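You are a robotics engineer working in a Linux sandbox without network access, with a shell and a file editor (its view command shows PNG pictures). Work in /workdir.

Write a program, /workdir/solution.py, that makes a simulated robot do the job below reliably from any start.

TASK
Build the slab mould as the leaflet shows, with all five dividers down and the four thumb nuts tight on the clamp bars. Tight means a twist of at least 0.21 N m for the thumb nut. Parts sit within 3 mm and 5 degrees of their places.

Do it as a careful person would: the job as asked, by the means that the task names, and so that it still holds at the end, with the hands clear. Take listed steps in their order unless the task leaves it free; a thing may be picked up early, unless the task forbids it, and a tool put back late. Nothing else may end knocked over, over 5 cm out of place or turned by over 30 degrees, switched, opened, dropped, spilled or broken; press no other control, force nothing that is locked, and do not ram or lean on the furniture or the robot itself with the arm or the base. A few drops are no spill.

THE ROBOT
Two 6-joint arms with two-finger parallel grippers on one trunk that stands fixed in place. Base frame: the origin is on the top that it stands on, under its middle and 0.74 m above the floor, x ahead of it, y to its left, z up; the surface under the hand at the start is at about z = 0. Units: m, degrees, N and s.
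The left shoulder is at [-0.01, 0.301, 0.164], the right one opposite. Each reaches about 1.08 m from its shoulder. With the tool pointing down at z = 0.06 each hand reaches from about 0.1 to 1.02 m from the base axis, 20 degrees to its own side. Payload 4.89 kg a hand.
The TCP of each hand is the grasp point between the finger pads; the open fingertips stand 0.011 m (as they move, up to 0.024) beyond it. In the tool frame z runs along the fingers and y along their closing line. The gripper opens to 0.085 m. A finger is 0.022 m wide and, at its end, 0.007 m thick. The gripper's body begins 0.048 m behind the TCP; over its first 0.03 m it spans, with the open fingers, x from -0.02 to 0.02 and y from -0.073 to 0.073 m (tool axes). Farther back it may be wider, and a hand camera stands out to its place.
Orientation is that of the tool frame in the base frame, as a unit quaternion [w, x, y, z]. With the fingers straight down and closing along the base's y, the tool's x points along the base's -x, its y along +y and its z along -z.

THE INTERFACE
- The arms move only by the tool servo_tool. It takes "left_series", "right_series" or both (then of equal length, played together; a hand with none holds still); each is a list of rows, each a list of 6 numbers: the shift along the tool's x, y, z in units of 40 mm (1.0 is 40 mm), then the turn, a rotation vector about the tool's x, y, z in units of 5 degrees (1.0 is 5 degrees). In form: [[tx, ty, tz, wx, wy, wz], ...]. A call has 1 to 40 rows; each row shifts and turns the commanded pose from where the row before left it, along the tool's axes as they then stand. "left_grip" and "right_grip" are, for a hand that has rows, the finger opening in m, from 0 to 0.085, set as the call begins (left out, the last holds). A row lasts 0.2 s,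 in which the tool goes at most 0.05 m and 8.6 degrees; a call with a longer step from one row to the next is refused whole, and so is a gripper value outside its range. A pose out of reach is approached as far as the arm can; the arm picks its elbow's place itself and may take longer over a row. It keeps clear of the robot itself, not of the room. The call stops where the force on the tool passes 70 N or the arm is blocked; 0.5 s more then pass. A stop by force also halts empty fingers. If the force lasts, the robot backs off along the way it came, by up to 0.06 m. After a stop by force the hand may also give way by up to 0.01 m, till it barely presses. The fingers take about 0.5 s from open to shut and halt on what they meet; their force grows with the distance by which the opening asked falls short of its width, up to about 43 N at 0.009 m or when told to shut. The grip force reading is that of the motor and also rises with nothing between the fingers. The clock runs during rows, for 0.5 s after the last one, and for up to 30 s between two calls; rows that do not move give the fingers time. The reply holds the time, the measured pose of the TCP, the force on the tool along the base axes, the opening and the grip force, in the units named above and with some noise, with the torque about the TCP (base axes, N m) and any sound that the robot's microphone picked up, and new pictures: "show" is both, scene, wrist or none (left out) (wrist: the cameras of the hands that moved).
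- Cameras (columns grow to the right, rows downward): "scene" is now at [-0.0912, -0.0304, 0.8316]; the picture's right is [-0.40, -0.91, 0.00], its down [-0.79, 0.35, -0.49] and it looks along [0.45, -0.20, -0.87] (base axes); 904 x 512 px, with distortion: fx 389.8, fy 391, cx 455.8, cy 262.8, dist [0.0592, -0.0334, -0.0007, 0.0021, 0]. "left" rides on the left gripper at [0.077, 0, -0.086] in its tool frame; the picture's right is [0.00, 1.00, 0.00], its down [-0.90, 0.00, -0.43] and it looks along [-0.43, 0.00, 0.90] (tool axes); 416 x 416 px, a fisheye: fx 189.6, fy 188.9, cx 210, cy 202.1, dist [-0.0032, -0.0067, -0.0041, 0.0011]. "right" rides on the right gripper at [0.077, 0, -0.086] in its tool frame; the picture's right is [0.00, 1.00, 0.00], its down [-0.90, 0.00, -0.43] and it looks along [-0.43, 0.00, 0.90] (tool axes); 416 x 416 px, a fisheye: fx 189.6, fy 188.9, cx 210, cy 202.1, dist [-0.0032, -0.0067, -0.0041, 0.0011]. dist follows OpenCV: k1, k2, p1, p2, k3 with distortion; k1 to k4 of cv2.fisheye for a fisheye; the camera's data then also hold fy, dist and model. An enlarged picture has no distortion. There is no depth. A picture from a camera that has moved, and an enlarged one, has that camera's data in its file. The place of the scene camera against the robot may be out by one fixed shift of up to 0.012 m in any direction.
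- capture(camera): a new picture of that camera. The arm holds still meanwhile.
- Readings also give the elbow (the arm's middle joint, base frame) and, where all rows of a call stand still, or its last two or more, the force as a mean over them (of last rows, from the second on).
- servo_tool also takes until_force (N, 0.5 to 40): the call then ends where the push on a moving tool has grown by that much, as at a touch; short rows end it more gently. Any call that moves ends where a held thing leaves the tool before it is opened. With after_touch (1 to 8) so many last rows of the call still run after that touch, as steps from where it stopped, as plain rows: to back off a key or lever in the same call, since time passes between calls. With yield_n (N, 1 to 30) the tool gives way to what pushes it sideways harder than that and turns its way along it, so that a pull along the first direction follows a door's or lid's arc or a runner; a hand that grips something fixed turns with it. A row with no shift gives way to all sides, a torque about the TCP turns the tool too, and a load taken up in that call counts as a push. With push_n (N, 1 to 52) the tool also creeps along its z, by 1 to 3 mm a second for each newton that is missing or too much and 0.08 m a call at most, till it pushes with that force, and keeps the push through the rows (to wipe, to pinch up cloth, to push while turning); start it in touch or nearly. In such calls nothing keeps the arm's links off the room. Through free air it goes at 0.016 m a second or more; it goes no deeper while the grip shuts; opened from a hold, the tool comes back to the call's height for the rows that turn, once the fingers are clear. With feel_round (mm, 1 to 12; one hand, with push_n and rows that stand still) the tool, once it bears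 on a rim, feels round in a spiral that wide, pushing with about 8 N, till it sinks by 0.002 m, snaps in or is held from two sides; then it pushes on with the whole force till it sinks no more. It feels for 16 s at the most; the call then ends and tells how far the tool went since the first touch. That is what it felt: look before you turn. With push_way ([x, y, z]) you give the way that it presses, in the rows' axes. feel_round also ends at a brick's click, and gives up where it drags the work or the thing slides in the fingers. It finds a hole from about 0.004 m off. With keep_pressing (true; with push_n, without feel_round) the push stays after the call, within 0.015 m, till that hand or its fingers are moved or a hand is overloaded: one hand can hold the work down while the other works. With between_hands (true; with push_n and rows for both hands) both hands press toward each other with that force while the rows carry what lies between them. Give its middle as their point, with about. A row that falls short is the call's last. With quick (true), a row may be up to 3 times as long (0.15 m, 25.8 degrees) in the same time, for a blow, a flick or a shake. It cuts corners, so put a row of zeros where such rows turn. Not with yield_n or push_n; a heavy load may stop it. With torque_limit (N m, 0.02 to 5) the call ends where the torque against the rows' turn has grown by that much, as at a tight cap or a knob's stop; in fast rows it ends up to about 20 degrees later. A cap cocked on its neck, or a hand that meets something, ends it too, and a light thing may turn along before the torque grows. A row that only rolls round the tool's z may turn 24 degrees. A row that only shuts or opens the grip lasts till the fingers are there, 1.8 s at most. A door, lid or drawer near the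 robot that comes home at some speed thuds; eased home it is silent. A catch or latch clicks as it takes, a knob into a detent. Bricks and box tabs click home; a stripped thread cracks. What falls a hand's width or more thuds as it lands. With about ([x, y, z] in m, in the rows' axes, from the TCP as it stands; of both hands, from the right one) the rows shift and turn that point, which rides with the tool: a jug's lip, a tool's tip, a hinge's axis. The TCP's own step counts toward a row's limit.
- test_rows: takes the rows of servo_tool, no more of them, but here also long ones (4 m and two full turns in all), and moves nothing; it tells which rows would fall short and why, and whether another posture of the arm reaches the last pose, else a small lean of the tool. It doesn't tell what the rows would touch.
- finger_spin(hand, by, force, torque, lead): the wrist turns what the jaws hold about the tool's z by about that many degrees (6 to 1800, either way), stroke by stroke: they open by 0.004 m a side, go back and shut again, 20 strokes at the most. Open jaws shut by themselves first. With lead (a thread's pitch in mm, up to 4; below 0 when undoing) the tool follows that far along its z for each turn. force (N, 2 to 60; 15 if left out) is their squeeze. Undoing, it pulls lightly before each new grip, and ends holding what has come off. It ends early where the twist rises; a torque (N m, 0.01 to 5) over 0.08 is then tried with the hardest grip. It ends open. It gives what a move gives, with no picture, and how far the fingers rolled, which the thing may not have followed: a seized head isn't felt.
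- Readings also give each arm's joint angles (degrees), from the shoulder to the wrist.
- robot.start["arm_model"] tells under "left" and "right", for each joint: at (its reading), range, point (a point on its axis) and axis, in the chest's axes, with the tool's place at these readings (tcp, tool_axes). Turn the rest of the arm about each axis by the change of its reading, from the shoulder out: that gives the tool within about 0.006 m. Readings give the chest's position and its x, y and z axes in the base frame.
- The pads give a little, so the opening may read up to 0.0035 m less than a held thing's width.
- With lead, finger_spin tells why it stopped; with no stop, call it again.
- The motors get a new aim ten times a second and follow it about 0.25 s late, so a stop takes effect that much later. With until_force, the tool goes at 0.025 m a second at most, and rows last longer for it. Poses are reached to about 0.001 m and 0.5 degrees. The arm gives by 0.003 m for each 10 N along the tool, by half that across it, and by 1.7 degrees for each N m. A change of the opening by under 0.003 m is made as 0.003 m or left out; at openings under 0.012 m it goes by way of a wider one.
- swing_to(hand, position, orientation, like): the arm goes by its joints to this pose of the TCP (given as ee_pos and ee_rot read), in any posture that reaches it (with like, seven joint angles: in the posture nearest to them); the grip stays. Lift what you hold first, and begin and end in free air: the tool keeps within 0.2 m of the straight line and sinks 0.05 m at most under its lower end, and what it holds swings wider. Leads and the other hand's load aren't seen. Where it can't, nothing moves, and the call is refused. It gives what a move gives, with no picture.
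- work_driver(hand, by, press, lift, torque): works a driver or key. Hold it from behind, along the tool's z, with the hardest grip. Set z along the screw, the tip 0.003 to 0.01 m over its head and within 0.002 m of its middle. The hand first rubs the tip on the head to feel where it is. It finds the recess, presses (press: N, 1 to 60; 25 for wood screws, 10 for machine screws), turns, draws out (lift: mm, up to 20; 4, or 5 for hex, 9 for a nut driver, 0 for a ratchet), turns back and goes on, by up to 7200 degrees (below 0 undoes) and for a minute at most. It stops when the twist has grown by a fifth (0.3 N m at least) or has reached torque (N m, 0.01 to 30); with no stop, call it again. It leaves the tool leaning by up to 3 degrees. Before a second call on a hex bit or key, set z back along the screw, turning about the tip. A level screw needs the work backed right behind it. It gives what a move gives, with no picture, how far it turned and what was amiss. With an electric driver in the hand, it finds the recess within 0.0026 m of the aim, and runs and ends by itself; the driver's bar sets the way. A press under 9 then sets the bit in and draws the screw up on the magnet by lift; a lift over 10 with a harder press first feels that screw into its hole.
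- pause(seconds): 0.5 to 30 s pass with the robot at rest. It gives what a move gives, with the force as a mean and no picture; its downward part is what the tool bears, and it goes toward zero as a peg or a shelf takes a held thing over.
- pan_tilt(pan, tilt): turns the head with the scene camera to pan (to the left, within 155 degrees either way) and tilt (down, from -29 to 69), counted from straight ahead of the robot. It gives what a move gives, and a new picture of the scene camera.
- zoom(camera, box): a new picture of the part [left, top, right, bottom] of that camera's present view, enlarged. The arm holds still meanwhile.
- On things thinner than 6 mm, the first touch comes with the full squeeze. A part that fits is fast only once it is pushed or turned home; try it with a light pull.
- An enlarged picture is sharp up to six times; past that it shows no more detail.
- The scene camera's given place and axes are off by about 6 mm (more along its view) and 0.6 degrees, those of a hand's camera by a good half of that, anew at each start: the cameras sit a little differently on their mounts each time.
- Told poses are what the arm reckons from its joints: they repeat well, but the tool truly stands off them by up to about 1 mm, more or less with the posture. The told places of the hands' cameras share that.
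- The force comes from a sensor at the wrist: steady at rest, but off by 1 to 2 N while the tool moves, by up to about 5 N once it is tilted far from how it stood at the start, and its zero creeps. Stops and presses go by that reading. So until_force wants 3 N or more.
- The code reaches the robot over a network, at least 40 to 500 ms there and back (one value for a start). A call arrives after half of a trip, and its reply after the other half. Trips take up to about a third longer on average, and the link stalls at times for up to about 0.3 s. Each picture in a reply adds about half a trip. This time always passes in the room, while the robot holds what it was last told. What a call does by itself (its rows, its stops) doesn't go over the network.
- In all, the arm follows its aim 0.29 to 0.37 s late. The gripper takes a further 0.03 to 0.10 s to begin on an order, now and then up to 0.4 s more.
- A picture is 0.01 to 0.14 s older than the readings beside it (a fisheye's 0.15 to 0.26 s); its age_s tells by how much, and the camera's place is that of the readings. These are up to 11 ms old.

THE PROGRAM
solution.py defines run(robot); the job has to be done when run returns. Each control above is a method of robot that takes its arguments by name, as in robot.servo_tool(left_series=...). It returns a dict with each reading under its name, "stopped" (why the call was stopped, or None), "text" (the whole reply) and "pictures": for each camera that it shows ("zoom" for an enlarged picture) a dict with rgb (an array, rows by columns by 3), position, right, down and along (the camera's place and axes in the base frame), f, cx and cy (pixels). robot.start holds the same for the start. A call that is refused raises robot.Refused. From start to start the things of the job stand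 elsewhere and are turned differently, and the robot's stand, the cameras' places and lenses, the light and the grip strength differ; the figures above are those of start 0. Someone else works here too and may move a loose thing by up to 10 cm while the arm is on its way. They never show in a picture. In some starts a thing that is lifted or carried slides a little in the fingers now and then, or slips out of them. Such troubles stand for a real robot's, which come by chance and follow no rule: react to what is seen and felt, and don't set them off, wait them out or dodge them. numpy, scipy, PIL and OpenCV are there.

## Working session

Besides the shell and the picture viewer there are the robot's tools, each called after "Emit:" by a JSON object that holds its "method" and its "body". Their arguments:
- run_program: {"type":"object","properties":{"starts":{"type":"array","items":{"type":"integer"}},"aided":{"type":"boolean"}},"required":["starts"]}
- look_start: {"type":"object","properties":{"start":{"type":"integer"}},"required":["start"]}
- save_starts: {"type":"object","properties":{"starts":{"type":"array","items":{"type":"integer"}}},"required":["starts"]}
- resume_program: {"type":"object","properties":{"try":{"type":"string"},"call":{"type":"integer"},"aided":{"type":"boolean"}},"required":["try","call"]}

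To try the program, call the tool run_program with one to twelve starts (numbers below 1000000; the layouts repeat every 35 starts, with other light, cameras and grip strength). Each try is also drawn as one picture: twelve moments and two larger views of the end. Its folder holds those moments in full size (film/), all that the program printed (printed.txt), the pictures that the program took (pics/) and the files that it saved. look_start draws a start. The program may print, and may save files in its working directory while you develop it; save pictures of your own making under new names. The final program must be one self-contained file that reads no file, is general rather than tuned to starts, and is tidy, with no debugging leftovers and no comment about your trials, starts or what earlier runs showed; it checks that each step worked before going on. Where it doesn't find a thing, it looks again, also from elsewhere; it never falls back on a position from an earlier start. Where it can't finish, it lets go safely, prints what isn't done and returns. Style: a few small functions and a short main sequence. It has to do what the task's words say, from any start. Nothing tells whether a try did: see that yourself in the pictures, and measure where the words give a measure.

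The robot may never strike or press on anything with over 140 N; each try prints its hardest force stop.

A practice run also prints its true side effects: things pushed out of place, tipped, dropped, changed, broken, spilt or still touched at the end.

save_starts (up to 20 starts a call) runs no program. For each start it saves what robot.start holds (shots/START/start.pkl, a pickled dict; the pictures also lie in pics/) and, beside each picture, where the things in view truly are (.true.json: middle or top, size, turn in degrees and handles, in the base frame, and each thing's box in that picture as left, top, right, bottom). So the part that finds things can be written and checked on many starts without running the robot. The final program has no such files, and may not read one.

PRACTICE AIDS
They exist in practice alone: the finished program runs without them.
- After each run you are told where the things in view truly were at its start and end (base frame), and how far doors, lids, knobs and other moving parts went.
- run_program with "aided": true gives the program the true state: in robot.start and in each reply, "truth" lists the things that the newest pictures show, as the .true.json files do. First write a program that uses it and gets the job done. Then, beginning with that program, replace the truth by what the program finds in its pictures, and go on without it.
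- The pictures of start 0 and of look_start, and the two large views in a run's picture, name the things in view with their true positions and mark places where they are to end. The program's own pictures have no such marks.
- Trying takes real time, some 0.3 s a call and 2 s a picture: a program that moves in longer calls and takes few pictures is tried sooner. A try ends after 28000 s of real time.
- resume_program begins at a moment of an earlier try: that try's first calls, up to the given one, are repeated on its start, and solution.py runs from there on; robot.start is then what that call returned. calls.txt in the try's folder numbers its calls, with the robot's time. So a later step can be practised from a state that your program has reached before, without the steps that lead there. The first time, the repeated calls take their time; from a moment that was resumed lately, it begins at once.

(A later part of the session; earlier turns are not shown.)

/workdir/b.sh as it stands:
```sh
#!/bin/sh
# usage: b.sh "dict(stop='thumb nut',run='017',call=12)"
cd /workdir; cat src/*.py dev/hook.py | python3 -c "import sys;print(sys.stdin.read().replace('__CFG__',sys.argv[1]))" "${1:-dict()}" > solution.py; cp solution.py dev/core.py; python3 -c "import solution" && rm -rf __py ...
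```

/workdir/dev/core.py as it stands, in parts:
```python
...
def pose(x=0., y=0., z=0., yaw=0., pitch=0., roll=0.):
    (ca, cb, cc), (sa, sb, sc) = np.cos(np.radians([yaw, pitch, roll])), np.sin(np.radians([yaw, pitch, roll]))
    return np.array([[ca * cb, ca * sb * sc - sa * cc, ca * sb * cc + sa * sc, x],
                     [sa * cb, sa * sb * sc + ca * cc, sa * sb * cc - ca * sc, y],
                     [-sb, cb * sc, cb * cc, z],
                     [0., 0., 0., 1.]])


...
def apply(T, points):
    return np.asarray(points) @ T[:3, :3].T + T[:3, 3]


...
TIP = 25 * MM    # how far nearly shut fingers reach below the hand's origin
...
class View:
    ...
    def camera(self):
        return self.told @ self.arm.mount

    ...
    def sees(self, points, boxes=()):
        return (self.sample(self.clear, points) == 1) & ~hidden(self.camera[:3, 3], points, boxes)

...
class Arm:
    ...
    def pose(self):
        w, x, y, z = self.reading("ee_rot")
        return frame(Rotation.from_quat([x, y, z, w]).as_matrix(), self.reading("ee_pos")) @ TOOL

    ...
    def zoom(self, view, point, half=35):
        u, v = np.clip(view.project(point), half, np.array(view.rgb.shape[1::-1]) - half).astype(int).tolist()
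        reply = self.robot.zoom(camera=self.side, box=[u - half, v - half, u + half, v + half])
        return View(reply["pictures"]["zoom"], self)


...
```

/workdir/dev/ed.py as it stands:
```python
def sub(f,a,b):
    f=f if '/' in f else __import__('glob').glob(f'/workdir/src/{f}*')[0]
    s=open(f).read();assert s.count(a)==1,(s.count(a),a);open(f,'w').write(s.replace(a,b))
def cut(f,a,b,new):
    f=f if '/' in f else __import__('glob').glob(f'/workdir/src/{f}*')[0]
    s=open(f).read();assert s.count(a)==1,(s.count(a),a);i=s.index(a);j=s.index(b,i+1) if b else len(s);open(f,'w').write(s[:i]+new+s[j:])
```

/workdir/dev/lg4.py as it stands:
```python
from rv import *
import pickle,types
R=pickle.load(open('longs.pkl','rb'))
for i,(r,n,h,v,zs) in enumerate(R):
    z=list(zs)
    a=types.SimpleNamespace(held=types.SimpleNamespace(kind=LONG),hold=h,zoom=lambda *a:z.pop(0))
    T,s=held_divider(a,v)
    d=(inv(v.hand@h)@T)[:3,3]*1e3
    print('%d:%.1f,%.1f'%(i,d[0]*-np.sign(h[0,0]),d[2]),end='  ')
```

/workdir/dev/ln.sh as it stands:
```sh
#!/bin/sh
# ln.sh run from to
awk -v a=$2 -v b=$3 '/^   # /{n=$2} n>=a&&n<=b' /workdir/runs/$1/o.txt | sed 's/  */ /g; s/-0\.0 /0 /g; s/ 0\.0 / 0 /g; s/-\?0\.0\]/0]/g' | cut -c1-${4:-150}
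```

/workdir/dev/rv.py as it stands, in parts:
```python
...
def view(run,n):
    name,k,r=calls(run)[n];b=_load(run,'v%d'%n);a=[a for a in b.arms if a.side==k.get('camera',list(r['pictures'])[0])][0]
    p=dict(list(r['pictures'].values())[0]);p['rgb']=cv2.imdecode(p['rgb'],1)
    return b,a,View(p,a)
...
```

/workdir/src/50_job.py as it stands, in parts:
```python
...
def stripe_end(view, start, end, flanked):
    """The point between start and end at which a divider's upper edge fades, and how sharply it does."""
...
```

```bash
cd /workdir; cp src_bak6/50_job.py src/; cd dev; python3 - <<'E'
from ed import sub
sub('50','''    if (found - pad) @ up < -.002:
        T = pose(*found - pad) @ T
    corner, out = apply(T, end - [0, 0, .002]), T[:3, 0] * np.sign(end[0])
    if view.sees([corner])[0]:
        found, sharpness = stripe_end(arm.zoom(view, corner), corner - .014 * out, corner + .014 * out, True)
        T = pose(*(found - corner) * (sharpness > .2)) @ T
    return T, max(share, .6)
''','''    shift = (found - pad) * ((found - pad) @ up < -.002)
    corner, out = apply(T, end - [0, 0, .002]) + shift, T[:3, 0] * np.sign(end[0])
    if view.sees([corner])[0]:
        found, sharpness = stripe_end(arm.zoom(view, corner), corner - .014 * out, corner + .014 * out, True)
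        shift, ray = shift + (found - corner) * (sharpness > .2), found - view.camera[:3, 3]
        if abs(shift @ out) > .002 and ray @ out > .3 * norm(ray):    # seen aslant, an end that has sunk seems drawn in
            sag = shift - ray * (shift @ out) / (ray @ out)
            shift = sag if -TIP < sag @ up < .002 else shift
    return pose(*shift) @ T, max(share, .6)
''')
E
cd ..; grep -n "^TIP" src/*; ./b.sh; cd dev; python3 lg4.py; cd ..; dev/ln.sh 048_start143 356 412 150 | grep -v "LOOK\|zoom\|grip=0.085" | head -60;  dev/ln.sh 048_start143 338 356 150 | grep -v "LOOK\|zoom\|grip=0.085"
```

```text
src/15_body.py:3:TIP = 25 * MM    # how far nearly shut fingers reach below the hand's origin
src/40_plan.py:116:TIPPING = {NUT_ON_SIDE: (45, 0, .006), NUT_ON_HEAD: (36, .0045, .003)}    # the hand's lean; the knob's place on the pads
0:-0.0,0.0  1:0.1,0.0  2:-0.3,0.0  3:-0.5,-0.0  4:-0.6,-5.9  5:0.1,0.0  6:-0.0,0.0  7:-0.1,0.0  8:-0.1,0.0  9:0.0,0.0  10:-0.3,-0.0  11:-0.4,0.0  12:-0.2,0.0  13:-0.0,0.0  14:-0.1,0.0  15:-0.1,0.0  16:-0.1,0.0  17:-0.5,-0.0  18:-0.3,0.0  19:-0.3,-0.0  20:0.1,0.0  21:-0.2,0.0  22:-1.7,0.0  23:0.2,-4.1  24:-0.3,-0.0  25:-0.2,0.0  26:0.1,-0.0  27:-0.3,0.0  28:0.0,-6.0  29:-0.0,0.0  30:-0.2,-0.0  31:-0.1,-0.0  32:-0.1,0.0  33:-0.0,-0.0  34:-0.3,0.0  35:0.8,-2.2  36:-0.0,-0.0  37:-0.6,0.0  38:-0.7,0.0  39:-0.1,0.0  40:-0.3,0.0  41:-0.0,-0.0  42:0.2,0.0  43:0.0,-0.0  44:-0.2,0.0  45:-0.2,-0.0  46:0.0,-17.2  47:0.2,-0.0  48:9.2,0.0  49:-0.0,-0.7  50:-0.0,-0.0  51:-0.3,-0.0  52:-0.0,0.0  53:-0.0,0.0  54:0.3,-0.0  55:-0.2,-0.0  56:-0.1,-0.0  57:-0.3,0.0  58:-0.3,0.0  59:-0.4,-0.0  60:0.1,0.0  61:-0.1,0.0  62:-0.1,0.0  63:-0.5,-14.6  64:0.0,0.0  65:0.2,0.0  66:-0.2,0.0  67:-0.8,-0.0  68:-0.1,0.0  69:0.1,0.0  70:-0.3,0.0  71:-0.2,0.0   # 356 t699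 L 1 grip=0.06 [391.2 297.4 132.6 | -0.3 -0.3 -0.3] F -0.1 0.9 -0.4 M -0.09 -0.02 -0.01 w60.5 
===== long divider call 356 t 698.8 cpu 128
> recover long divider[450.0 300.0 0 | 0 0.0 0]
 confirm thumb nut[397.3 218.5 0 | 0 0.0 0] 0.90
 confirm thumb nut[435.9 459.0 0 | 0 0.0 0] 1.00
 confirm thumb nut[397.3 217.1 0 | 0 0.0 0] 1.00
 cands 0.56[559. 215. 2.] t82 0.56[559. 215. 2.] t83 0.56[559. 215. 2.] t83 0.52[455. 296. 0.] t1 0.47[455. 296. -3.] t2
> look_round
 # 371 t727 R 8 [455.2 -276.4 379.2 | 0.2 -0.1 0.5] F -0.5 0.4 0 M -0.06 -0.07 -0.01 w85.1 
 cands 0.55[193. -12. 29.] t101 0.54[192. -2. 25.] t86 0.53[194. -13. 32.] t109 0.52[235. -9. 20.] t66 0.52[192. -17. 24.] t96
 # 392 t787 R 9 [133.0 -6.4 619.9 | 59.7 -0.2 -0.3] F -1.1 0.3 -0.1 M -0.04 -0.12 -0.02 w85.1 
 # 397 t797 L 9 [253.1 190.7 380.8 | -30.1 -0.2 -0.2] F 0.1 0.7 -0.2 M -0.09 0.01 -0.01 w85.1 
 cands 0.40[150. -17. 25.] t101 0.40[237. -18. 22.] t92 0.37[193. -37. 17.] t79 0.35[152. -24. 19.] t6 0.34[141. -24. 24.] t23
 # 400 t815 R 13 [319.1 -270.8 380.5 | 9.8 -0.2 0.1] F -1.1 0.4 0.8 M -0.07 -0.13 -0.03 w85.1 
 cands 0.43[379. -9. 65.] t108 0.35[454. 275. 1.] t30 0.28[390. -13. 22.] t17 0.24[294. 2. 26.] t92 0.23[447. 120. 2.] t85
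!! TROUBLE a fallen long divider is not to be seen
> back_off
===== long divider call 410 t 827.2 cpu 186
> look_round
 # 338 t665 R 2 until_force=12 [291.5 262.4 104.7 | 29.7 -0.1 -1.1] F -1.2 -0.2 -0.1 M 0.03 -0.18 -0.04 w43.7 
> hand_over grip 0.2 right long divider[293.1 260.8 1.1 | 29.7 0 -1.3] hand[0.0 0 23.5 | 0 0.0 0] o58
 # 339 t669 L 6 [455.6 277.3 620.2 | 0 -0.2 0] F -0.4 0.4 0.1 M -0.09 -0.04 -0.03 w85.1 
 # 340 t671 R 9 [428.6 103.5 346.7 | 24.6 0.2 44.4] F -1.9 1.4 1.8 M -0.35 -0.28 -0.15 w43.7 
 # 342 t674 L 7 grip=0.027 [334.8 160.9 411.3 | 24.6 0.2 -45.7] F -1.4 0.1 0.9 M 0.07 -0.07 0.12 w26.9 
 # 343 t679 L 2 until_force=6 [359.2 106.1 351.7 | 24.6 0.2 -45.7] F -1.3 0.2 0.8 M 0.05 -0.04 0.1 w26.9 
 # 344 t680 L 1 grip=0.0 [359.2 106.6 350.9 | 25.0 0.4 -45.3] F -2.0 1.96 0.71 M 0.27 0.13 0.34 w3.2 
 # 346 t682 R 1 grip=0.0577 [428.3 103.8 346.5 | 24.9 0.2 44.6] F -1.89 0.45 2.85 M -0.35 -0.35 -0.19 w58.4 
 # 347 t683 R 1 [441.6 75.0 378.4 | 24.8 -0.1 44.6] F -1.8 1.0 2.2 M -0.32 -0.3 -0.15 w58.4 
 # 348 t684 R 1 grip=0.06 [453.6 49.9 406.8 | 24.8 -0.1 44.6] F -1.7 1.6 2.1 M -0.38 -0.29 -0.12 w61.2 
> put_aside grip 0 left long divider[293.1 260.8 1.1 | 29.7 0 -1.3] hand[-62.2 0 47.0 | 0 0.0 0] o27
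> set_down grip 0 left long divider[454.4 47.6 257.3 | 25.0 0.6 -45.2] hand[-62.2 0 47.0 | 0 0.0 0] o27 [450.0 300.0 0 | 0 0.0 0]
 # 349 t687 L 10 [391.1 297.8 172.4 | -0.3 -0.5 -0.2] F 0.5 0.2 -0.3 M -0.04 0.11 -0.02 w2.8 
 # 350 t688 L 2 [391.3 297.8 97.6 | -0.3 -0.5 -0.2] F -0.2 0.6 0.6 M -0.06 0 0.01 w2.8 
 # 351 t691 L 2 until_force=8 [392.3 297.2 47.9 | -0.3 -0.2 -0.3] F 0.3 0.4 2.2 M -0.06 0.04 -0.01 w2.8 STOP touch 
 # 353 t695 L 10 grip=0.006 [392.0 297.2 47.8 | -0.3 -0.2 -0.3] F -0.26 0.5 0.6 M -0.09 -0.04 0 w6.0 
 # 354 t696 L 1 grip=0.017 [392.0 297.2 47.7 | -0.3 -0.2 -0.3] F -0.28 0.53 0.5 M -0.08 -0.04 -0.01 w16.8 
 # 355 t697 L 1 [391.2 297.1 92.5 | -0.3 -0.3 -0.3] F 0.2 0.4 -0.1 M -0.05 0.02 0 w16.8 
 # 356 t699 L 1 grip=0.06 [391.2 297.4 132.6 | -0.3 -0.3 -0.3] F -0.1 0.9 -0.4 M -0.09 -0.02 -0.01 w60.5 
===== long divider call 356 t 698.8 cpu 128
> recover long divider[450.0 300.0 0 | 0 0.0 0]
```

```bash
cd /workdir; cat src/55_recover.py; cat src/25_find.py | sed -n 1,120p; dev/ln.sh 048_start143 425 446 150 | grep -v "LOOK\|zoom\|grip=0.085" | head -40;  dev/ln.sh 048_start143 665 684 150 | grep -v "LOOK\|zoom\|grip=0.085" | head -40; dev/ln.sh 048_start143 740 756 150 | grep -v "LOOK\|zoom\|grip=0.085" | head -40
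```

```text
# ---------------------------------------------------------------- picking up what has fallen

def look_again(bench, kind):
    """Look over the whole table for standing parts. If none of a kind shows, one must have fallen."""
    bench.take_stock(look_round(bench))
    if not bench.loose(kind):
        bench.lost.append(Part(kind, bench.base.pose))


def likeliest(found, near, least):
    """The poses that are trusted enough, those near the place of the fall first."""
    return [T for trust, T in sorted(found, key=lambda f: min(gap(f[1], near)[0] / 2, .1) - f[0]) if trust > least]


def seek_nut(bench, views, near):
    """The pose of a nut that is not accounted for, from a close look at each likely place in the pictures."""
    known = [part.pose for part in bench.parts if part.kind is NUT]
    lumps = likeliest(dark_lumps(views, bench.boxes()), near, .25)
    for lump in itertools.islice((T for T in lumps if all(gap(T, K)[0] > .028 for K in known)), 4):
        pictures = [p for view in look_about(bench, lump, .16, 3) for p in (view, view.arm.zoom(view, lump[:3, 3], 70))]
        close, zooms = pictures[::2], pictures[1::2]
        for T in likeliest([f for f in dark_lumps(close, bench.boxes()) if gap(f[1], lump)[0] < .035], lump, .2)[:1]:
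            for S in likeliest(nut_poses(close, zooms, T[:3, 3], bench.boxes()), lump, .55):
                return S
        known.append(lump)
    return None


def seek_board(bench, views, part, least=.64):
    """Likely poses of a lost board, bar or divider, the best first. A divider may have dropped back into the rack."""
    kind, near = part.kind.standing, part.pose
    boxes = [box for box in bench.boxes() if box is not bench.rack.get(part)]
    for T in filter(lambda T: bench.vacant(kind, T), standing_boards(views, kind, bench.room, boxes)):
        if not kind.foot and gap(T, near)[0] < .3:
            return [T]
        if part in bench.rack and (abs((inv(bench.rack[part][0]) @ T)[:2, 3]) < [.05, .012]).all():
            T, share = fit(views, kind.edges, T, dict(ANY_WAY, roll=.1), boxes)
            if share > .8:
                return [T]
    return [T for T in likeliest(find_lying(views, part, boxes), near, least)
            if gap(T, near)[0] < .65 and np.median(bench.from_clutter(apply(T, part_balls(kind)[:, :3]))) > 1.5 * VOXEL]


def seek(bench, part):
    """The pose of a lost part, looked for round the place of its fall and then on the whole table."""
    def close_to(place):
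        views = list(look_about(bench, place, .24, 5))
        for view in views[:2]:
            bench.review(view)
        return views

    def places():
        yield part.pose
        yield from distinct(seek_board(bench, look_round(bench), part, .4), lambda T: T[None, :3, 3], .08, 3)
    if part.kind.standing is NUT:
        T = seek_nut(bench, close_to(part.pose), part.pose)
        return seek_nut(bench, look_round(bench), part.pose) if T is None else T
    for place in places():
        found = seek_board(bench, close_to(place), part)
        if found and norm((found[0] - place)[:2, 3]) > .12:
            found = seek_board(bench, close_to(found[0]), part)
        if found:
            return found[0]
    return None


def hand_over(bench, first):
    """Let the other hand take a lying part by its top, each hand leaning half way. Returns the new grip."""
    giver, taker, part, kind = first.arm, first.arm.other, first.part, first.part.kind.righted
    hold, opening = giver.hold @ part.kind.step, kind.width + .024
    along = inv(hold)[0, 3]
    hands = [pose(along + x) @ hand for x in (-.062, .062) for _, hand in holds(kind)[:2] if abs(along + x) < kind.length / 2 - .015]
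    meetings = [pose(x, y, z, yaw) @ pose(roll=45 * taker.linkage.sign) @ pose(yaw=flip) for x, y, z, yaw, flip
                in itertools.product((.33, .43), (0, .1, -.1), (.22, .32), (0, 25, -25), (0, 180))]

    def cost(T, hand):
        others = giver.linkage.balls([T @ inv(hold)], giver.opening + .014)[0][0]
        return (risk(bench, giver, [T @ inv(hold), T @ inv(hold) @ pose(z=LOOK)], giver.opening, giver.load, margin=.05).max()
                + risk(bench, taker, [T @ hand, T @ hand @ pose(z=LOOK)], opening, margin=.05, others=others).max()
                + 5 * abs(hand[0, 3]) + T[2, 3])
    T, hand = sorted(itertools.product(meetings, hands), key=lambda choice: cost(*choice))[3 * bench.setbacks]
    go(bench, giver, T @ inv(hold))
    T = giver.look().hand @ hold
    grip = Grip(0, taker, part, hand, opening, inv(hand))
    go(bench, taker, T @ hand @ pose(z=LOOK), grip=opening, alone=False)
    try:
        travel(taker, [T @ hand], until_force=6)
        pinch(grip._replace(part=Part(kind, T)))
    except Trouble:    # the part sits askew in the fingers, so it has to be laid down and gripped afresh
        taker.move(T @ hand @ pose(z=LOOK))
        giver.errand = lambda: put_aside(bench, first)
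        raise
    part.kind, taker.held, taker.hold, taker.errand = kind, part, grip.hold, lambda: put_aside(bench, grip)
    let_go(giver, giver.opening + .014)
    return grip


def stand_up(bench, grip):
    """Stand a part that was picked up as it lay on the table, a quarter turn nearer to upright if it needs that."""
    kind = grip.part.kind
    if kind in TIPPING and grip.hold[2, 0] > .5:
        grip.part.kind, grip = kind.righted, grip._replace(hold=grip.hold @ kind.step)
    elif kind in LYING.values():
        grip = hand_over(bench, grip)
    grip.arm.errand = lambda: put_aside(bench, grip)
    grip.arm.errand()


def drag_clear(bench, part):
    """Draw a part that leaves no room for the fingers away from its neighbours, by pressing on it."""
    start, choices = part.pose, []
    touches = np.array([start @ pose(x * part.kind.length, 0, part.kind.height, yaw, lean) @ pose(-.007 * np.sign(lean), 0, TIP)
                        for lean in (0, -20, 20) for x in (0, .15, -.15) for yaw in range(0, 360, 45)])
    for yaw, length in itertools.product(range(0, 360, 45), (.025, .06, .12)):
        shift = pose(*pose(yaw=yaw_of(start) + yaw)[:2, 0] * length)
        part.pose = shift @ start
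        depths = box_overlap(carried([start, *between(start, part.pose, .01)], part_balls(part.kind, 0)), bench.boxes(part))
        if depths.max() < max(depths[0], 0) + .003 and part.pose[0, 3] > min(start[0, 3] - .01, .1):
            for grip in easy_grips(bench, part, bench.arms)[:1]:
                costs = np.maximum(*(risk(bench, grip.arm, hands, 0, part=part) for hands in (touches, shift @ touches)))
                costs += 10 * (1 - touches[:, 2, 2])
                choices.append((grip.cost + costs.min() + 10 * length, grip.arm, touches[costs.argmin()], shift))
    part.pose = start
    cost, arm, touch, shift = min(choices, key=lambda choice: choice[0], default=(np.inf,) * 4)
    if cost > 3 * TOO_RISKY:
        raise NoWay(f"no grip on a fallen {part.kind.name}")
    go(bench, arm, touch @ pose(z=LOOK), then=[touch, shift @ touch], grip=0)
    arm.move(touch @ pose(z=-.012), until_force=5)
    arm.move(arm.aim @ pose(z=-.002))
    arm.move(shift @ arm.aim, until_force=15)
    part.pose = shift @ start
    travel(arm, [arm.aim @ pose(z=LOOK)])


def fetchable(bench, grip):
    """Whether a hand can get to a grip and away again with the part."""
    arm, part = grip.arm, grip.part
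    middle = around(arm, .45, 45 * arm.linkage.sign, HIGH, 25 * arm.linkage.sign)
    load = carried(grip.hold, part_balls(part.kind))
    return route(bench, arm, middle, part.pose @ grip.hand @ pose(z=LOOK), grip.opening, load)[0] < TOO_RISKY


def free_up(bench, part):
    """Make room for the fingers round a part, by moving a loose neighbour or else the part itself."""
    halo = carried([part.pose], part_balls(part.kind, .02 + .01 * bench.setbacks))
    T, half = part.box
    for other in sorted(bench.loose(), key=lambda other: -box_overlap(halo, [other.box])[0]):
        if box_overlap(halo, [other.box])[0] > 0 and move_aside(bench, other, keep_out=[(T, half + .04)]):
            return
    drag_clear(bench, part)


def recover(bench, part):
    """Find a lost part and bring it a step nearer to standing on the table."""
    bench.found = None
    T = seek(bench, part)
    if T is None:
        bench.lost.remove(part)
        raise Trouble(f"a fallen {part.kind.name} is not to be seen")
    part.kind, part.pose = kind, T = resting(part.kind.standing, T)
    choice = easy_grips(bench, part, bench.arms)[bench.setbacks // 2 * 2:]
    grip = next((grip for grip in choice[:20] if fetchable(bench, grip)), None)
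    if choice and kind is kind.standing and tilt_of(T) < 5 and T[2, 3] < kind.foot + .004:
        bench.lost.remove(part)
        bench.parts.append(part)
        bench.put(part, pose(*T[:2, 3], kind.foot * (T[2, 3] > .003), yaw_of(T)))
    elif grip:
        take(bench, grip, lambda: stand_up(bench, grip))
    else:
        bench.found = part
        free_up(bench, part)


# ---------------------------------------------------------------- finding things in a picture

CELL, CELLS = 2 * MM, 210


def slid(plan, x, y):
    """The plan's values at an offset (m) from each cell."""
    return cv2.warpAffine(plan, np.float32([[1, 0, -x / CELL], [0, 1, -y / CELL]]), plan.shape[::-1])


def peaks(score, count, least, apart):
    score = score.copy()
    for _ in range(count):
        _, best, _, (column, row) = cv2.minMaxLoc(score)
        if best < least:
            return
        cv2.circle(score, (column, row), round(apart / CELL), 0, -1)
        yield best, pose((column - CELLS) * CELL, (row - CELLS) * CELL)


def match_outline(view, tint, centre, sides, yaws, least=.55):
    """Places (score, pose) near centre, best first, where a level outline has the tint inside and not outside. A side
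    of the outline is (x, y, inward axis, inward sign, length, weight)."""
    plan, found = view.from_above(view.tints[tint], centre, CELL, CELLS), []
    for yaw in yaws:
        turned = cv2.warpAffine(plan, cv2.getRotationMatrix2D((CELLS, CELLS), float(yaw), 1), plan.shape,
                                borderValue=np.nan)
        steps = [np.clip(cv2.patchNaNs(np.roll(turned, -2, 1 - k) - np.roll(turned, 2, 1 - k), 0), -1, 1) for k in (0, 1)]
        lines = {(k, length): cv2.blur(steps[k], (1, round(length / CELL))[::1 - 2 * k])
                 for k, length in {(side[2], side[4]) for side in sides}}
        score = sum(sign * weight * slid(lines[k, length], x, y) for x, y, k, sign, length, weight in sides)
        found += [(s, centre @ pose(yaw=yaw) @ T) for s, T in peaks(cv2.blur(score, (3, 3)), 4, least, .016)]
    kept = []
    for s, T in sorted(found, key=lambda f: -f[0]):
        if all((abs((inv(K) @ T)[:2, 3]) > [.06, .018]).any() for _, K in kept):
            kept.append((s, T))
    return kept


def match_discs(view, centre, count=8):
    """Places (score, pose) of dark discs as wide as a nut."""
    plan = view.from_above(view.tints["dark"], centre, CELL, CELLS)
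    rim = [np.clip(np.nan_to_num(slid(plan, *way * .0095) - slid(plan, *way * .021)), -1, 1)
           for way in ring(0, 0, 0, 1000)[:, 2, :2]]
    score = np.sort(rim, 0)[:9].mean(0) * (plan > .8)
    return [(s, centre @ T) for s, T in peaks(cv2.blur(score, (3, 3)), count, .3, .025)]


def locate_nut(view, T, boxes):
    """A nut may be no darker than its shadow, so it is looked for from several places round T."""
    best = T, 0.
    for x, y in itertools.product((0, -.005, .005), repeat=2):
        if best[1] < .92:
            found = fit([view], NUT.edges, T @ pose(x, y), dict(x=.01, y=.01), boxes, dict(x=.002, y=.002))
            best = max(best, found, key=lambda f: f[1])
    return best


def locate(view, kind, T, boxes=(), doubt=.008):
    """A standing part's pose near T, with its grooves on the side where they show, and how well it is borne out."""
    if kind is NUT:
        return locate_nut(view, T, boxes)
    turn = min(4., np.degrees(doubt / kind.length * 1.5))
    spread = dict(x=.01, y=.01, yaw=turn + .01)
    if kind is BASE:    # it has to be found before the cameras are calibrated
        spread["z"] = .008
    flips = (0, 180) if kind in (SIDE, END) else (0,)
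    widths = (1.2, 1.7) if kind.foot else (1,)    # blur and a slight lean make a divider look thicker than it is
    fits = [fit([view], kind.edges * [1, width, 1], T @ pose(yaw=flip), spread, boxes, dict(x=doubt * 1.3, y=doubt, yaw=turn))
            for flip in flips for width in widths]
    return max(fits, key=lambda f: f[1])


def spot(view, kind, boxes=(), foot=None):
    """Standing parts of a kind that the picture shows, as (trust, pose)."""
    foot, eye = kind.foot if foot is None else foot, view.told[:3, 3]
    if kind is NUT:
        matches = match_discs(view, pose(.38, eye[1], foot + .6 * kind.height))
    else:
        x, y = kind.length / 2, max(kind.width / 2, .004)
        sides = [side for s in (-1, 1) for side in ((0, -s * y, 1, s, kind.length, .35), (-s * x, 0, 0, s, kind.width, .15))]
        matches = match_outline(view, kind.tint, pose(.38, eye[1], foot + kind.height), sides, np.arange(-90, 90, 2.5))
    found = []
    for score, T in [m for m in matches if not hidden(eye, m[1][None, :3, 3], boxes)[0]][:6]:
        T, share = locate(view, kind, raised(T, foot - T[2, 3]), boxes)
        steepness = (eye[2] - foot) / norm(eye - T[:3, 3])
        found.append((score * share * steepness ** .5, raised(T, foot - T[2, 3])))
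    return found


def sightings(views, kind, boxes=(), least=.45):
    """Poses at which the pictures show a part of the kind, the surest first. A second picture adds to the trust."""
    groups = []
    for trust, T in sorted((found for view in views for found in spot(view, kind, boxes)), key=lambda f: -f[0]):
        for first, trusts in groups:
            if gap(first, T)[0] < .015:
                trusts.append(trust)
                break
        else:
            groups.append((T, [trust]))
    return [T for T, trusts in sorted(groups, key=lambda g: -g[1][0] - .3 * sum(g[1][1:2])) if trusts[0] > least]


def standing_boards(views, kind, room, boxes):
    """Sightings of boards, bars or dividers on whose outline and height all pictures agree."""
    def borne_out(T):
        S, share = fit(views, kind.edges, T, dict(x=.005, y=.005, z=.02, yaw=2), boxes)
        return share > {SIDE: .85, END: .85, CROSS: .65}.get(kind, .75) and abs(S - T)[2, 3] < .01
    return filter(borne_out, sightings(views, kind, room, .38))


def roundness(view, points):
    """How clearly the picture shows, at each point, a dark lump of a nut's size with a sharp rim."""
    samples = points[:, None, None] + np.arange(.007, .02, .003)[:, None, None] * ring(0, 0, 0, 1000, 24)[:, 2]
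    dark = view.sample(view.tints["dark"], samples.reshape(-1, 3)).reshape(samples.shape[:3])
    outward, sideways = dark[:, :-2] - dark[:, 2:], abs(np.roll(dark, 1, 2) - np.roll(dark, -1, 2))[:, 1:-1]
    steps = np.nan_to_num(np.clip((outward - sideways) / (abs(outward) + .15), 0, 1) * (dark[:, :-2] > .8)).max(1)
    return np.sort(steps)[:, :18].mean(1)


 room [529.4 0.5 130.0 | 4.0 30.0 0] [624.2 7.1 130.0 | 4.0 -8.7 0] [1194.0 0 0.0 | 0 0.0 0] [694.0 1187.7 178.0 | 0 0.0 0] [0.0 -1041.6 0 | 0 0.0 0]
 base [268.2 -15.2 0 | -90.1 0 0] clutter 2154
 stock side board
 stock end board
 stock long divider [454.6 293.6 6.0 | -0.5 0 0]
 stock cross divider [282.3 -303.9 6.0 | -3.7 0 0] [283.4 -272.4 6.0 | -3.7 0 0] [280.5 -340.2 6.0 | -5.2 0 0]
 stock clamp bar [390.9 -475.3 0 | -8.1 0 0] [272.0 -400.9 0 | 3.0 0 0]
 stock thumb nut [396.7 217.4 0 | 0 0.0 0] [508.0 -279.2 0 | 0 0.0 0] [556.6 -343.6 0 | 0 0.0 0] [434.5 457.4 0 | 0 0.0 0]
===== long divider call 430 t 866.0 cpu 212
> survey end board
 mould 0.93 [268.5 -15.6 0 | -90.0 0 0] s0(-2.2 -1.0 0.1) e1(1.0 1.7 -0.1) e0(0 -2.6 -0.0) l0(0 0 0.0) s1(2.4 -0.2 0.0)
 mould 0.92 [268.2 -15.9 0 | -90.0 0 0] s0(-2.5 -1.2 0.1) e1(1.5 1.8 -0.1) e0(-0.3 -3.0 0.0) l0(0.0 -0.2 0.1) s1(2.7 -0.4 0.0)
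> inspect grip 0.5 left long divider[454.6 293.6 6.0 | -0.5 0 0] hand[0.0 0 47.0 | 0 0.0 0] o17
 # 439 t900 L 7 grip=0.06 [454.5 294.5 139.4 | -0.7 0.1 0.2] F -0.1 0.7 0.3 M -0.09 -0.02 0 w60.5 
 confirm thumb nut[397.5 217.4 0 | 0 0.0 0] 0.93
 confirm thumb nut[435.9 458.8 0 | 0 0.0 0] 0.95
 confirm long divider[449.5 296.3 6.0 | -0.4 0 0] 0.97
> take grip 0.5 left long divider[449.5 296.3 6.0 | -0.4 0 0] hand[0.0 0 47.0 | 0 0.0 0] o17
 # 441 t904 L 2 grip=0.017 [449.7 296.2 92.8 | -0.3 -0.1 0] F -0.2 0.8 0.3 M -0.09 -0.02 -0.01 w17.3 
 # 442 t906 L 1 until_force=6 [449.5 296.0 52.7 | -0.3 -0.1 0] F 0.1 0.9 0.6 M -0.1 0.02 -0.01 w17.3 
 confirm long divider[449.5 296.4 6.0 | -0.4 0 0] 0.90
 # 444 t908 L 1 grip=0.0 [449.5 296.1 52.9 | -0.3 -0.1 0] F 0.13 0.86 0.53 M -0.11 0 -0.01 w2.8 
 # 446 t911 L 2 until_force=12 [449.7 295.9 83.7 | -0.3 -0.2 0] F 0 1.0 -0.1 M -0.13 0.01 -0.03 w0.0 STOP the held thing left the tool 
!! TROUBLE the left arm was stopped on its way (stopped in row 1 (left hand): the held thing left the tool; the commanded pose is now the measured one
> back_off
 # 665 t1417 R 1 grip=0.06 [452.9 -150.8 407.2 | -155.2 -0.2 -44.6] F -1.2 1.1 3.1 M -0.41 -0.27 -0.1 w60.7 
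> put_aside grip 0 left long divider[203.5 186.9 0.9 | -178.7 0 1.0] hand[61.5 0 47.0 | 0 0.0 0] o27
> set_down grip 0 left long divider[453.4 -153.1 259.1 | 24.4 0 -45.4] hand[61.5 0 47.0 | 0 0.0 0] o27 [200.0 200.0 0 | 0 0.0 0]
 # 666 t1419 L 8 [260.1 198.0 173.3 | 0.2 0.1 0] F 0.9 0.6 -0.2 M -0.07 0.13 -0.03 w2.8 
 # 667 t1420 L 2 [259.8 197.6 98.7 | 0.2 0.1 0.1] F 1.0 0.4 0.1 M -0.08 0.14 -0.01 w2.8 
 # 668 t1424 L 2 until_force=8 [260.0 197.2 48.2 | 0.2 0.6 0.1] F 0.9 0.7 0.7 M -0.17 0.04 -0.03 w2.8 STOP touch 
 # 670 t1427 L 10 grip=0.006 [259.9 197.1 48.3 | 0.1 0.5 0.1] F 0.95 0.49 0.34 M -0.07 0.15 -0.02 w6.9 
 # 671 t1428 L 1 grip=0.017 [259.9 197.1 48.3 | 0.1 0.5 0.1] F 0.91 0.46 0.11 M -0.06 0.14 -0.02 w16.8 
 # 672 t1429 L 1 [259.7 197.4 93.5 | 0.1 0.3 0] F 1.0 0.5 -0.7 M -0.09 0.15 -0.02 w16.8 
 # 673 t1431 L 1 grip=0.06 [259.2 197.4 133.3 | 0.1 0 0.1] F 0.9 0.4 -0.5 M -0.06 0.13 -0.02 w60.0 
===== long divider call 673 t 1430.9 cpu 316
> recover long divider[200.0 200.0 0 | 0 0.0 0]
 confirm thumb nut[395.0 217.4 0 | 0 0.0 0] 0.90
 cands 0.59[198. 198. 3.] t2 0.58[198. 198. 3.] t2 0.58[198. 198. 3.] t2 0.58[198. 198. 3.] t2 0.58[198. 198. 3.] t2
> look_round
 room [529.4 0.5 130.0 | 4.0 30.0 0] [624.2 7.1 130.0 | 4.0 -8.7 0] [1194.0 0 0.0 | 0 0.0 0] [694.0 1187.7 178.0 | 0 0.0 0] [0.0 -1040.6 0 | 0 0.0 0]
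 base [267.9 -17.2 0 | -90.4 0 0] clutter 1782
 stock side board
 stock end board
 stock long divider [197.1 198.3 6.0 | 0.1 0 0]
 stock cross divider [280.9 -305.2 6.0 | -3.7 0 0] [282.3 -272.0 6.0 | -3.8 0 0] [281.3 -337.6 6.0 | -3.8 0 0]
 stock clamp bar [391.1 -475.4 0 | -8.0 0 0] [272.0 -400.9 0 | 2.9 0 0]
 stock thumb nut [397.2 215.3 0 | 0 0.0 0] [556.9 -343.5 0 | 0 0.0 0] [506.2 -280.3 0 | 0 0.0 0] [434.9 458.0 0 | 0 0.0 0]
===== long divider call 744 t 1570.6 cpu 366
> survey end board
 mould 0.92 [268.6 -16.6 0 | -90.1 0 0] s0(-4.7 -1.4 0.2) e1(1.3 3.3 -0.2) e0(-0.5 -4.0 -0.1) l0(-1.4 -0.6 0.1) s1(4.6 -0.6 0.1)
 mould 0.91 [268.5 -16.8 0 | -90.1 0 0] s0(-4.9 -1.4 0.2) e1(0.7 3.8 -0.1) e0(-0.3 -4.4 -0.2) l0(-1.4 -0.6 0.1) s1(5.1 -0.7 0.1)
> inspect grip 0.6 right long divider[197.1 198.3 6.0 | 0.1 0 0] hand[0.0 0 47.0 | 0 0.0 0] o17
 # 753 t1589 L 10 [208.8 160.3 619.5 | -39.9 -0.1 0.4] F 1.0 0.9 0.1 M -0.13 0.15 -0.06 w85.1 
 # 754 t1592 R 7 grip=0.06 [197.6 198.2 138.3 | -0.2 0 0.1] F -0.6 -0.5 1.0 M 0.08 -0.09 -0.02 w60.5 
 confirm long divider[201.1 197.1 6.0 | 0.3 0 0] 0.94
> take grip 0.6 right long divider[201.1 197.1 6.0 | 0.3 0 0] hand[0.0 0 47.0 | 0 0.0 0] o17
 # 756 t1595 R 2 grip=0.017 [201.9 197.2 94.1 | -0.1 0 -0.2] F -0.4 -0.9 1.1 M 0.13 -0.07 -0.02 w17.3 
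```

```bash
cd /workdir/dev; cat > dr.py <<'E'
import glob,re,numpy as np
for r in sorted(glob.glob('/workdir/runs/04[158]_*')):
    k=None;D={}
    for l in open(r+'/o.txt'):
        if l.startswith('====='): k=l.split()[1]
        if l.startswith('      mould'):
            m={a:np.array(b.split(),float) for a,b in re.findall(r'([sel]\d)\(([^)]*)\)',l)}
            if len({'s0','s1','e0','e1'}&set(m))==4:
                D.setdefault(k,[]).append(((m['s0'][0]-m['s1'][0])/2,(m['e0'][1]-m['e1'][1])/2,(m['s0'][1]-m['s1'][1])/2))
    print(r[-12:].ljust(13),*['%s(%4.1f %4.1f %4.1f)'%(k[:2],*max(v,key=lambda t:abs(t[0]+t[1])/2+abs(t[2]))) for k,v in D.items()])
E
python3 dr.py; grep -n "^SEATS" -A8 ../src/10_parts.py; grep -n "^STUD\|^BASE\|^SIDE\|^END" -A1 ../src/10_parts.py; ./ln.sh 048_start143 876 1060 | grep "mould\|=====\|wiggle\|feel_round" | cut -c1-140
```

```text
/041_start17  en( 0.2 -0.3  0.0) lo(-0.6 -0.8  0.1) cr(-0.3 -0.6 -0.3) cl(-0.2 -1.1 -0.4) th(-0.2 -1.9 -0.1)
/041_start18  en( 0.2  0.2  0.6) lo(-0.7 -0.0  0.9) cr(-0.3 -0.1  1.1) cl( 0.5  0.1  0.8) th( 2.7  0.8  0.3)
/041_start19  en( 0.4  0.7  0.2) lo( 1.1  2.2  0.1) cr( 1.0  1.0  0.5) cl( 0.5  1.0 -0.4) th( 0.4 -1.6 -0.4)
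/041_start24  en( 0.1  0.7  0.3) lo( 0.2  0.7  0.2) cr( 0.6  0.1  0.3) cl(-0.3 -0.5  0.3) th(-0.5 -0.5  0.3)
/041_start28  en(-0.1  0.0 -0.3) lo(-0.8  0.0 -0.2) cr(-0.5 -0.0  0.4) cl(-0.7  0.1  0.2) th( 0.2  0.7 -0.2)
/041_start29  en( 0.2  0.1 -0.1) lo( 0.2  0.4 -0.2) cr(-0.2 -0.6  0.1) cl(-0.1 -0.6 -0.3) th( 0.8 -1.3 -2.0)
/041_start30  en( 0.4  0.5 -0.3) lo( 0.5  0.8 -0.3) cr( 0.4  0.4 -0.4) cl( 0.6  0.5 -0.5) th( 0.5  0.3 -0.4)
/041_start31  en(-0.1  0.4  0.2) lo(-0.6 -0.2  0.4) cr(-0.4 -0.3  0.4) cl(-0.4 -0.8 -0.1) th(-0.4 -0.6  0.1)
/041_start33  en(-0.4  0.0  0.2) lo( 0.2  0.7  0.2) cr( 0.2 -0.2  0.3) cl( 0.4  0.4 -0.0) th( 0.0 -3.2 -0.2)
/041_start60  en( 0.1  0.0  0.0) lo( 1.1  0.6  0.2) cr( 0.6  0.5  0.3) cl( 0.5  0.4 -0.3) th(-0.2 -1.8 -0.2)
/041_start91  en( 0.4  0.5  0.3) lo( 0.0  0.7  0.7) cr( 0.1  0.7  0.8) cl(-0.4 -0.2  0.2) th(-0.2 -1.0  0.2)
/041_start96  en(-0.4 -0.1 -0.5) lo( 0.8  0.4 -0.2) cr( 0.7  0.3  0.0) cl(-0.2 -0.9 -0.1) th(-2.0 -1.2 -0.0)
045_start104  en( 0.0  0.0 -0.1) lo(-0.8 -0.7  0.2) cr(-0.8 -0.9  0.2) cl( 0.1 -0.8 -0.3) th( 0.8 -3.2 -0.4)
045_start115  en(-0.2  0.1 -0.1) lo(-1.2 -0.3  0.1) cr(-1.3 -0.3  0.3) cl( 0.1  0.6 -0.1) th( 0.1  2.2  0.1)
045_start126 
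045_start131  en( 0.6  0.8 -0.4) lo( 1.9  1.8 -0.8) cr( 1.9  1.8 -0.8) cl( 0.4  1.1 -0.6) th(-1.4  0.3 -0.5)
045_start137 
/045_start37  en( 0.6  0.1 -0.1) lo(-0.4 -0.4 -0.3) cr( 0.2 -0.1 -0.5) cl(-0.2 -0.6  0.1) th( 0.4  0.1  0.4)
/045_start39  en(-0.1 -0.5  0.4) lo(-0.2 -0.2  0.6) cr(-0.2 -0.2  0.4) cl(-0.2 -0.8 -0.1) th( 0.1 -1.9 -0.1)
/045_start55  en( 0.2 -0.5  0.3) lo(-0.6 -0.6  0.5) cr(-0.8 -0.6  0.5) cl(-0.2 -1.0  0.2) th(-0.3 -2.5 -0.2)
/045_start65  en( 0.5  0.6 -0.2) lo( 0.6  1.3 -0.2) cr( 1.1  1.1 -0.1) cl( 0.2  0.9 -0.2) th(-0.1  2.2 -0.9)
/045_start79  en(-0.2  0.2  0.1) lo(-1.2 -1.1  0.3) cr(-1.1 -0.9  0.3) cl(-0.2 -0.8  0.1) th(-0.1  2.4 -0.1)
/045_start85  en(-0.1  0.3 -0.1) lo( 0.0  0.6 -0.2) cr( 0.7  0.4  0.5) cl( 0.8  0.0  0.1) th( 0.2 -2.3  0.1)
/045_start93  en( 0.2 -0.3 -0.1) lo(-0.7 -1.4  0.1) cr(-0.7 -0.9  0.0) cl(-0.6 -0.3  0.4) th(-0.5 -0.4  1.1)
048_start141  en( 0.2 -0.3 -0.3) lo(-0.6 -0.7 -0.4) cr(-0.5 -1.2 -0.0) cl( 0.2 -1.5 -0.8) th( 0.8  1.6 -1.1)
048_start143  en( 0.0 -0.0 -0.2) lo(-4.3 -4.7 -0.7) cr(-4.4 -4.5 -0.8) cl(-4.1 -4.2 -0.5) th(-0.3 -3.3 -0.2)
048_start145  en(-0.3  0.1 -0.4) lo(-1.4 -1.4 -0.0) cr(-1.5 -1.2 -0.3) cl(-0.3 -1.0 -0.5) th(-0.2 -1.0 -0.6)
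048_start147  en(-0.4  0.1  0.1) lo( 0.9  1.1  0.0) cr( 1.2  1.4 -0.0) cl( 0.3  1.1  0.2) th( 0.8  0.2 -0.2)
048_start148  en(-0.1 -0.3  0.3) lo(-0.8 -1.2  0.7) cr(-0.6 -1.0  0.6) cl( 0.4 -0.8  0.3) th( 1.2  2.1  0.4)
048_start151  en(-0.2 -0.1 -0.1) lo(-0.3  0.5 -0.3) cr(-0.6  0.2  0.1) cl( 0.1  0.9 -0.2) th(-0.3 -1.8  0.2)
048_start153  en(-0.4  0.2  0.3) lo( 0.7  1.0  0.5) cr( 0.6  0.2  0.2) cl(-0.6 -0.9 -0.1) th(-1.4 -3.4 -0.8)
048_start157  en( 0.3 -0.2 -0.2) lo(-1.0 -1.2  0.2) cr(-0.8 -1.1  0.4) cl(-0.3 -1.0 -0.3) th( 0.1  1.6  0.4)
048_start159  en(-0.2  0.2  0.4) lo( 1.6  1.0  0.2) cr( 1.4  1.1  0.2) cl( 0.6  0.5  0.0) th( 0.3 -2.2 -0.3)
048_start167  en( 0.8  0.1 -0.1) lo( 0.3  0.4  0.0) cr(-0.3  0.0  0.2) cl( 0.2  0.0  0.0) th( 1.8  0.3 -0.2)
048_start172  en(-0.2 -0.2  0.1) lo(-0.6  0.1 -0.4) cr( 0.2  0.2 -0.4) cl( 0.3  0.3 -0.5) th( 0.3  0.3 -0.8)
048_start173  en(-0.2  0.2  0.3) lo( 0.4  1.0  0.3) cr( 0.7  0.0  0.6) cl( 0.8  0.5  0.2) th( 0.3 -2.6 -0.2)
150:SEATS = {SIDE: [pose(0, -.097, .016), pose(0, .097, .016, 180)],
151-         END: [pose(-.123, 0, .016, -90), pose(.123, 0, .016, 90)],
152-         LONG: [pose(0, y, .016) for y in (-.028, .028)],
153-         CROSS: [pose(x, 0, .016, 90) for x in (0, -.0585, .0585)],
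154-         BAR: [pose(x, 0, RIM, 90) for x in (-.123, .123)],
155-         NUT: [pose(x, y, .078) for x, y, _ in STUDS]}
156-
157-
158-class Part:
126:SIDE_GROOVES = [(-123, 13.6, 4.8), (-58.5, 4.6, 3.8), (0, 4.6, 3.8), (58.5, 4.6, 3.8), (123, 13.6, 4.8)]
127:END_GROOVES = [(-28, 4.6, 3.8), (28, 4.6, 3.8)]
128:BASE = Kind("base", 1, (300, 232, 16), "pale", [top_face(299.3, 231.3, 16)])
129:SIDE = Kind("side board", 2, (286, 26, 50), "wood",
130-            [top_face(286, 26, 50, SIDE_GROOVES), ring(-123, -2, 50, 4.8), ring(123, -2, 50, 4.8)])
131:END = Kind("end board", 2, (176, 12, 50), "wood", [top_face(176, 12, 50, END_GROOVES)])
132-LONG = Kind("long divider", 2, (240, 3, 44), "pale", divider_top(240, (-58.5, 0, 58.5)), foot=6)
--
145:STUD_TOP, RIM = .092, .066
146-LEAD = 1.25    # the studs' pitch in mm
--
148:STUDS = np.array([(x, y, 0.) for x in (-.123, .123) for y in (-.099, .099)])
149:STUD_TIPS = np.concatenate([ring(x / MM, y / MM, STUD_TOP / MM, 3.4, 8) for x, y, _ in STUDS])
150-SEATS = {SIDE: [pose(0, -.097, .016), pose(0, .097, .016, 180)],
 mould 0.82 [268.7 -16.6 0 | -90.4 0 0] s0(-4.0 -1.0 -0.0) e1(0.1 4.3 0.0) e0(-0.6 -4.4 0.2) l0(-1.4 -0.6 -0.1) s1(4.0 0.2 0.0) l1(-0.5 0.3 
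===== clamp bar call 876 t 1785.1 cpu 371
 mould 0.78 [269.0 -16.6 0 | -90.4 0 0] s0(-3.9 -1.0 -0.0) e1(0.3 4.4 0.1) e0(-0.7 -4.0 0.1) l0(-1.4 -0.6 -0.2) s1(4.3 0 -0.0) l1(-0.5 0.1 -
 mould 0.79 [269.0 -13.1 0 | -90.5 0 0] s0(-0.4 -1.2 0.1) e1(0.3 4.4 0.1) e0(-0.6 -1.6 0.2) l0(-1.4 -0.4 -0.1) s1(2.5 -0.7 -0.0) l1(-0.5 0.5
 mould 0.90 [269.0 -12.8 0 | -90.5 0 0] s0(-0.6 -1.1 0.0) e1(0.3 4.4 0.1) e0(-0.5 -1.5 0.3) l0(-1.4 -0.2 -0.1) s1(1.4 -0.5 0.1) l1(-0.5 0.8 
===== clamp bar call 903 t 1824.7 cpu 374
===== clamp bar call 918 t 1914.1 cpu 498
 mould 0.94 [269.5 -13.3 0 | -90.1 0 0] s0(-0.3 -1.1 0.1) e1(-0.3 6.0 0.1) e0(-0.7 -1.3 0.3) l0(-1.4 -0.2 0.0) s1(0.8 -0.6 -0.0) l1(-0.5 0.9
 mould 0.95 [269.6 -13.5 0 | -90.1 0 0] s0(-0.4 -1.0 0.1) e1(-0.3 5.6 0.1) e0(-0.7 -1.3 0.3) l0(-1.4 -0.1 -0.0) s1(0.8 -0.6 -0.0) l1(-0.5 0.
===== thumb nut call 948 t 1962.8 cpu 502
 mould 0.96 [268.9 -13.3 0 | -90.0 0 0] s0(-0.2 -1.1 0.0) e1(-0.3 5.6 0.1) e0(-0.6 -1.0 0.2) l0(-1.4 -0.4 -0.1) s1(0.5 -0.7 -0.1) l1(-0.5 0.
 mould 0.96 [269.3 -13.0 0 | -90.0 0 0] s0(-0.2 -0.9 0.0) e1(-0.1 5.1 0.1) e0(-0.6 -1.0 0.2) l0(-1.4 -0.4 -0.1) s1(0.7 -0.6 -0.1) l1(-0.5 1.
===== thumb nut call 975 t 2160.4 cpu 503
 mould 0.95 [268.1 -12.9 0 | -90.1 0 0] s0(0.2 -1.0 -0.0) e1(-0.1 5.1 0.1) e0(-0.6 -1.0 0.2) l0(-1.4 -0.3 -0.1) s1(0.6 -0.5 -0.0) l1(-0.5 0.
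 mould 0.97 [266.7 -14.8 0 | -90.9 0 0] s0(0.3 -0.9 0.0) e1(-0.1 5.1 0.1) e0(-0.6 -1.0 0.2) l0(-1.4 -0.2 -0.1) s1(0.4 -0.5 0.1) l1(-0.5 0.7 
===== thumb nut call 1002 t 2357.6 cpu 504
 mould 0.94 [268.0 -13.7 0 | -90.8 0 0] s0(0.2 -0.9 -0.1) e1(-0.1 5.1 0.1) e0(-0.8 -1.0 0.2) l0(-1.4 -0.1 -0.1) s1(0.5 -0.2 0.1) l1(-0.5 0.9
 mould 0.94 [266.8 -14.6 0 | -90.4 0 0] s0(0.1 -0.6 -0.0) e1(-0.1 5.1 0.1) e0(-1.3 -0.9 0.3) l0(-1.4 -0.1 -0.1) s1(0.9 -0.3 0.0) l1(-0.5 0.8
===== thumb nut call 1030 t 2556.7 cpu 505
 mould 0.90 [266.0 -14.9 0 | -90.6 0 0] s0(0.3 -0.2 -0.1) e1(-0.1 5.1 0.1) e0(-1.3 -0.9 0.3) l0(-1.4 0.1 -0.2) s1(0.4 0 -0.0) l1(-0.5 1.0 -0
 mould 0.91 [264.5 -13.7 0 | -91.2 0 0] s0(0.6 0 -0.1) e1(-0.3 1.1 0.1) e0(-1.6 -1.9 0.3) l0(-1.4 0.2 -0.1) s1(0.1 -0.4 -0.0) l1(-0.5 1.0 -0
===== base call 1058 t 2758.2 cpu 506
```

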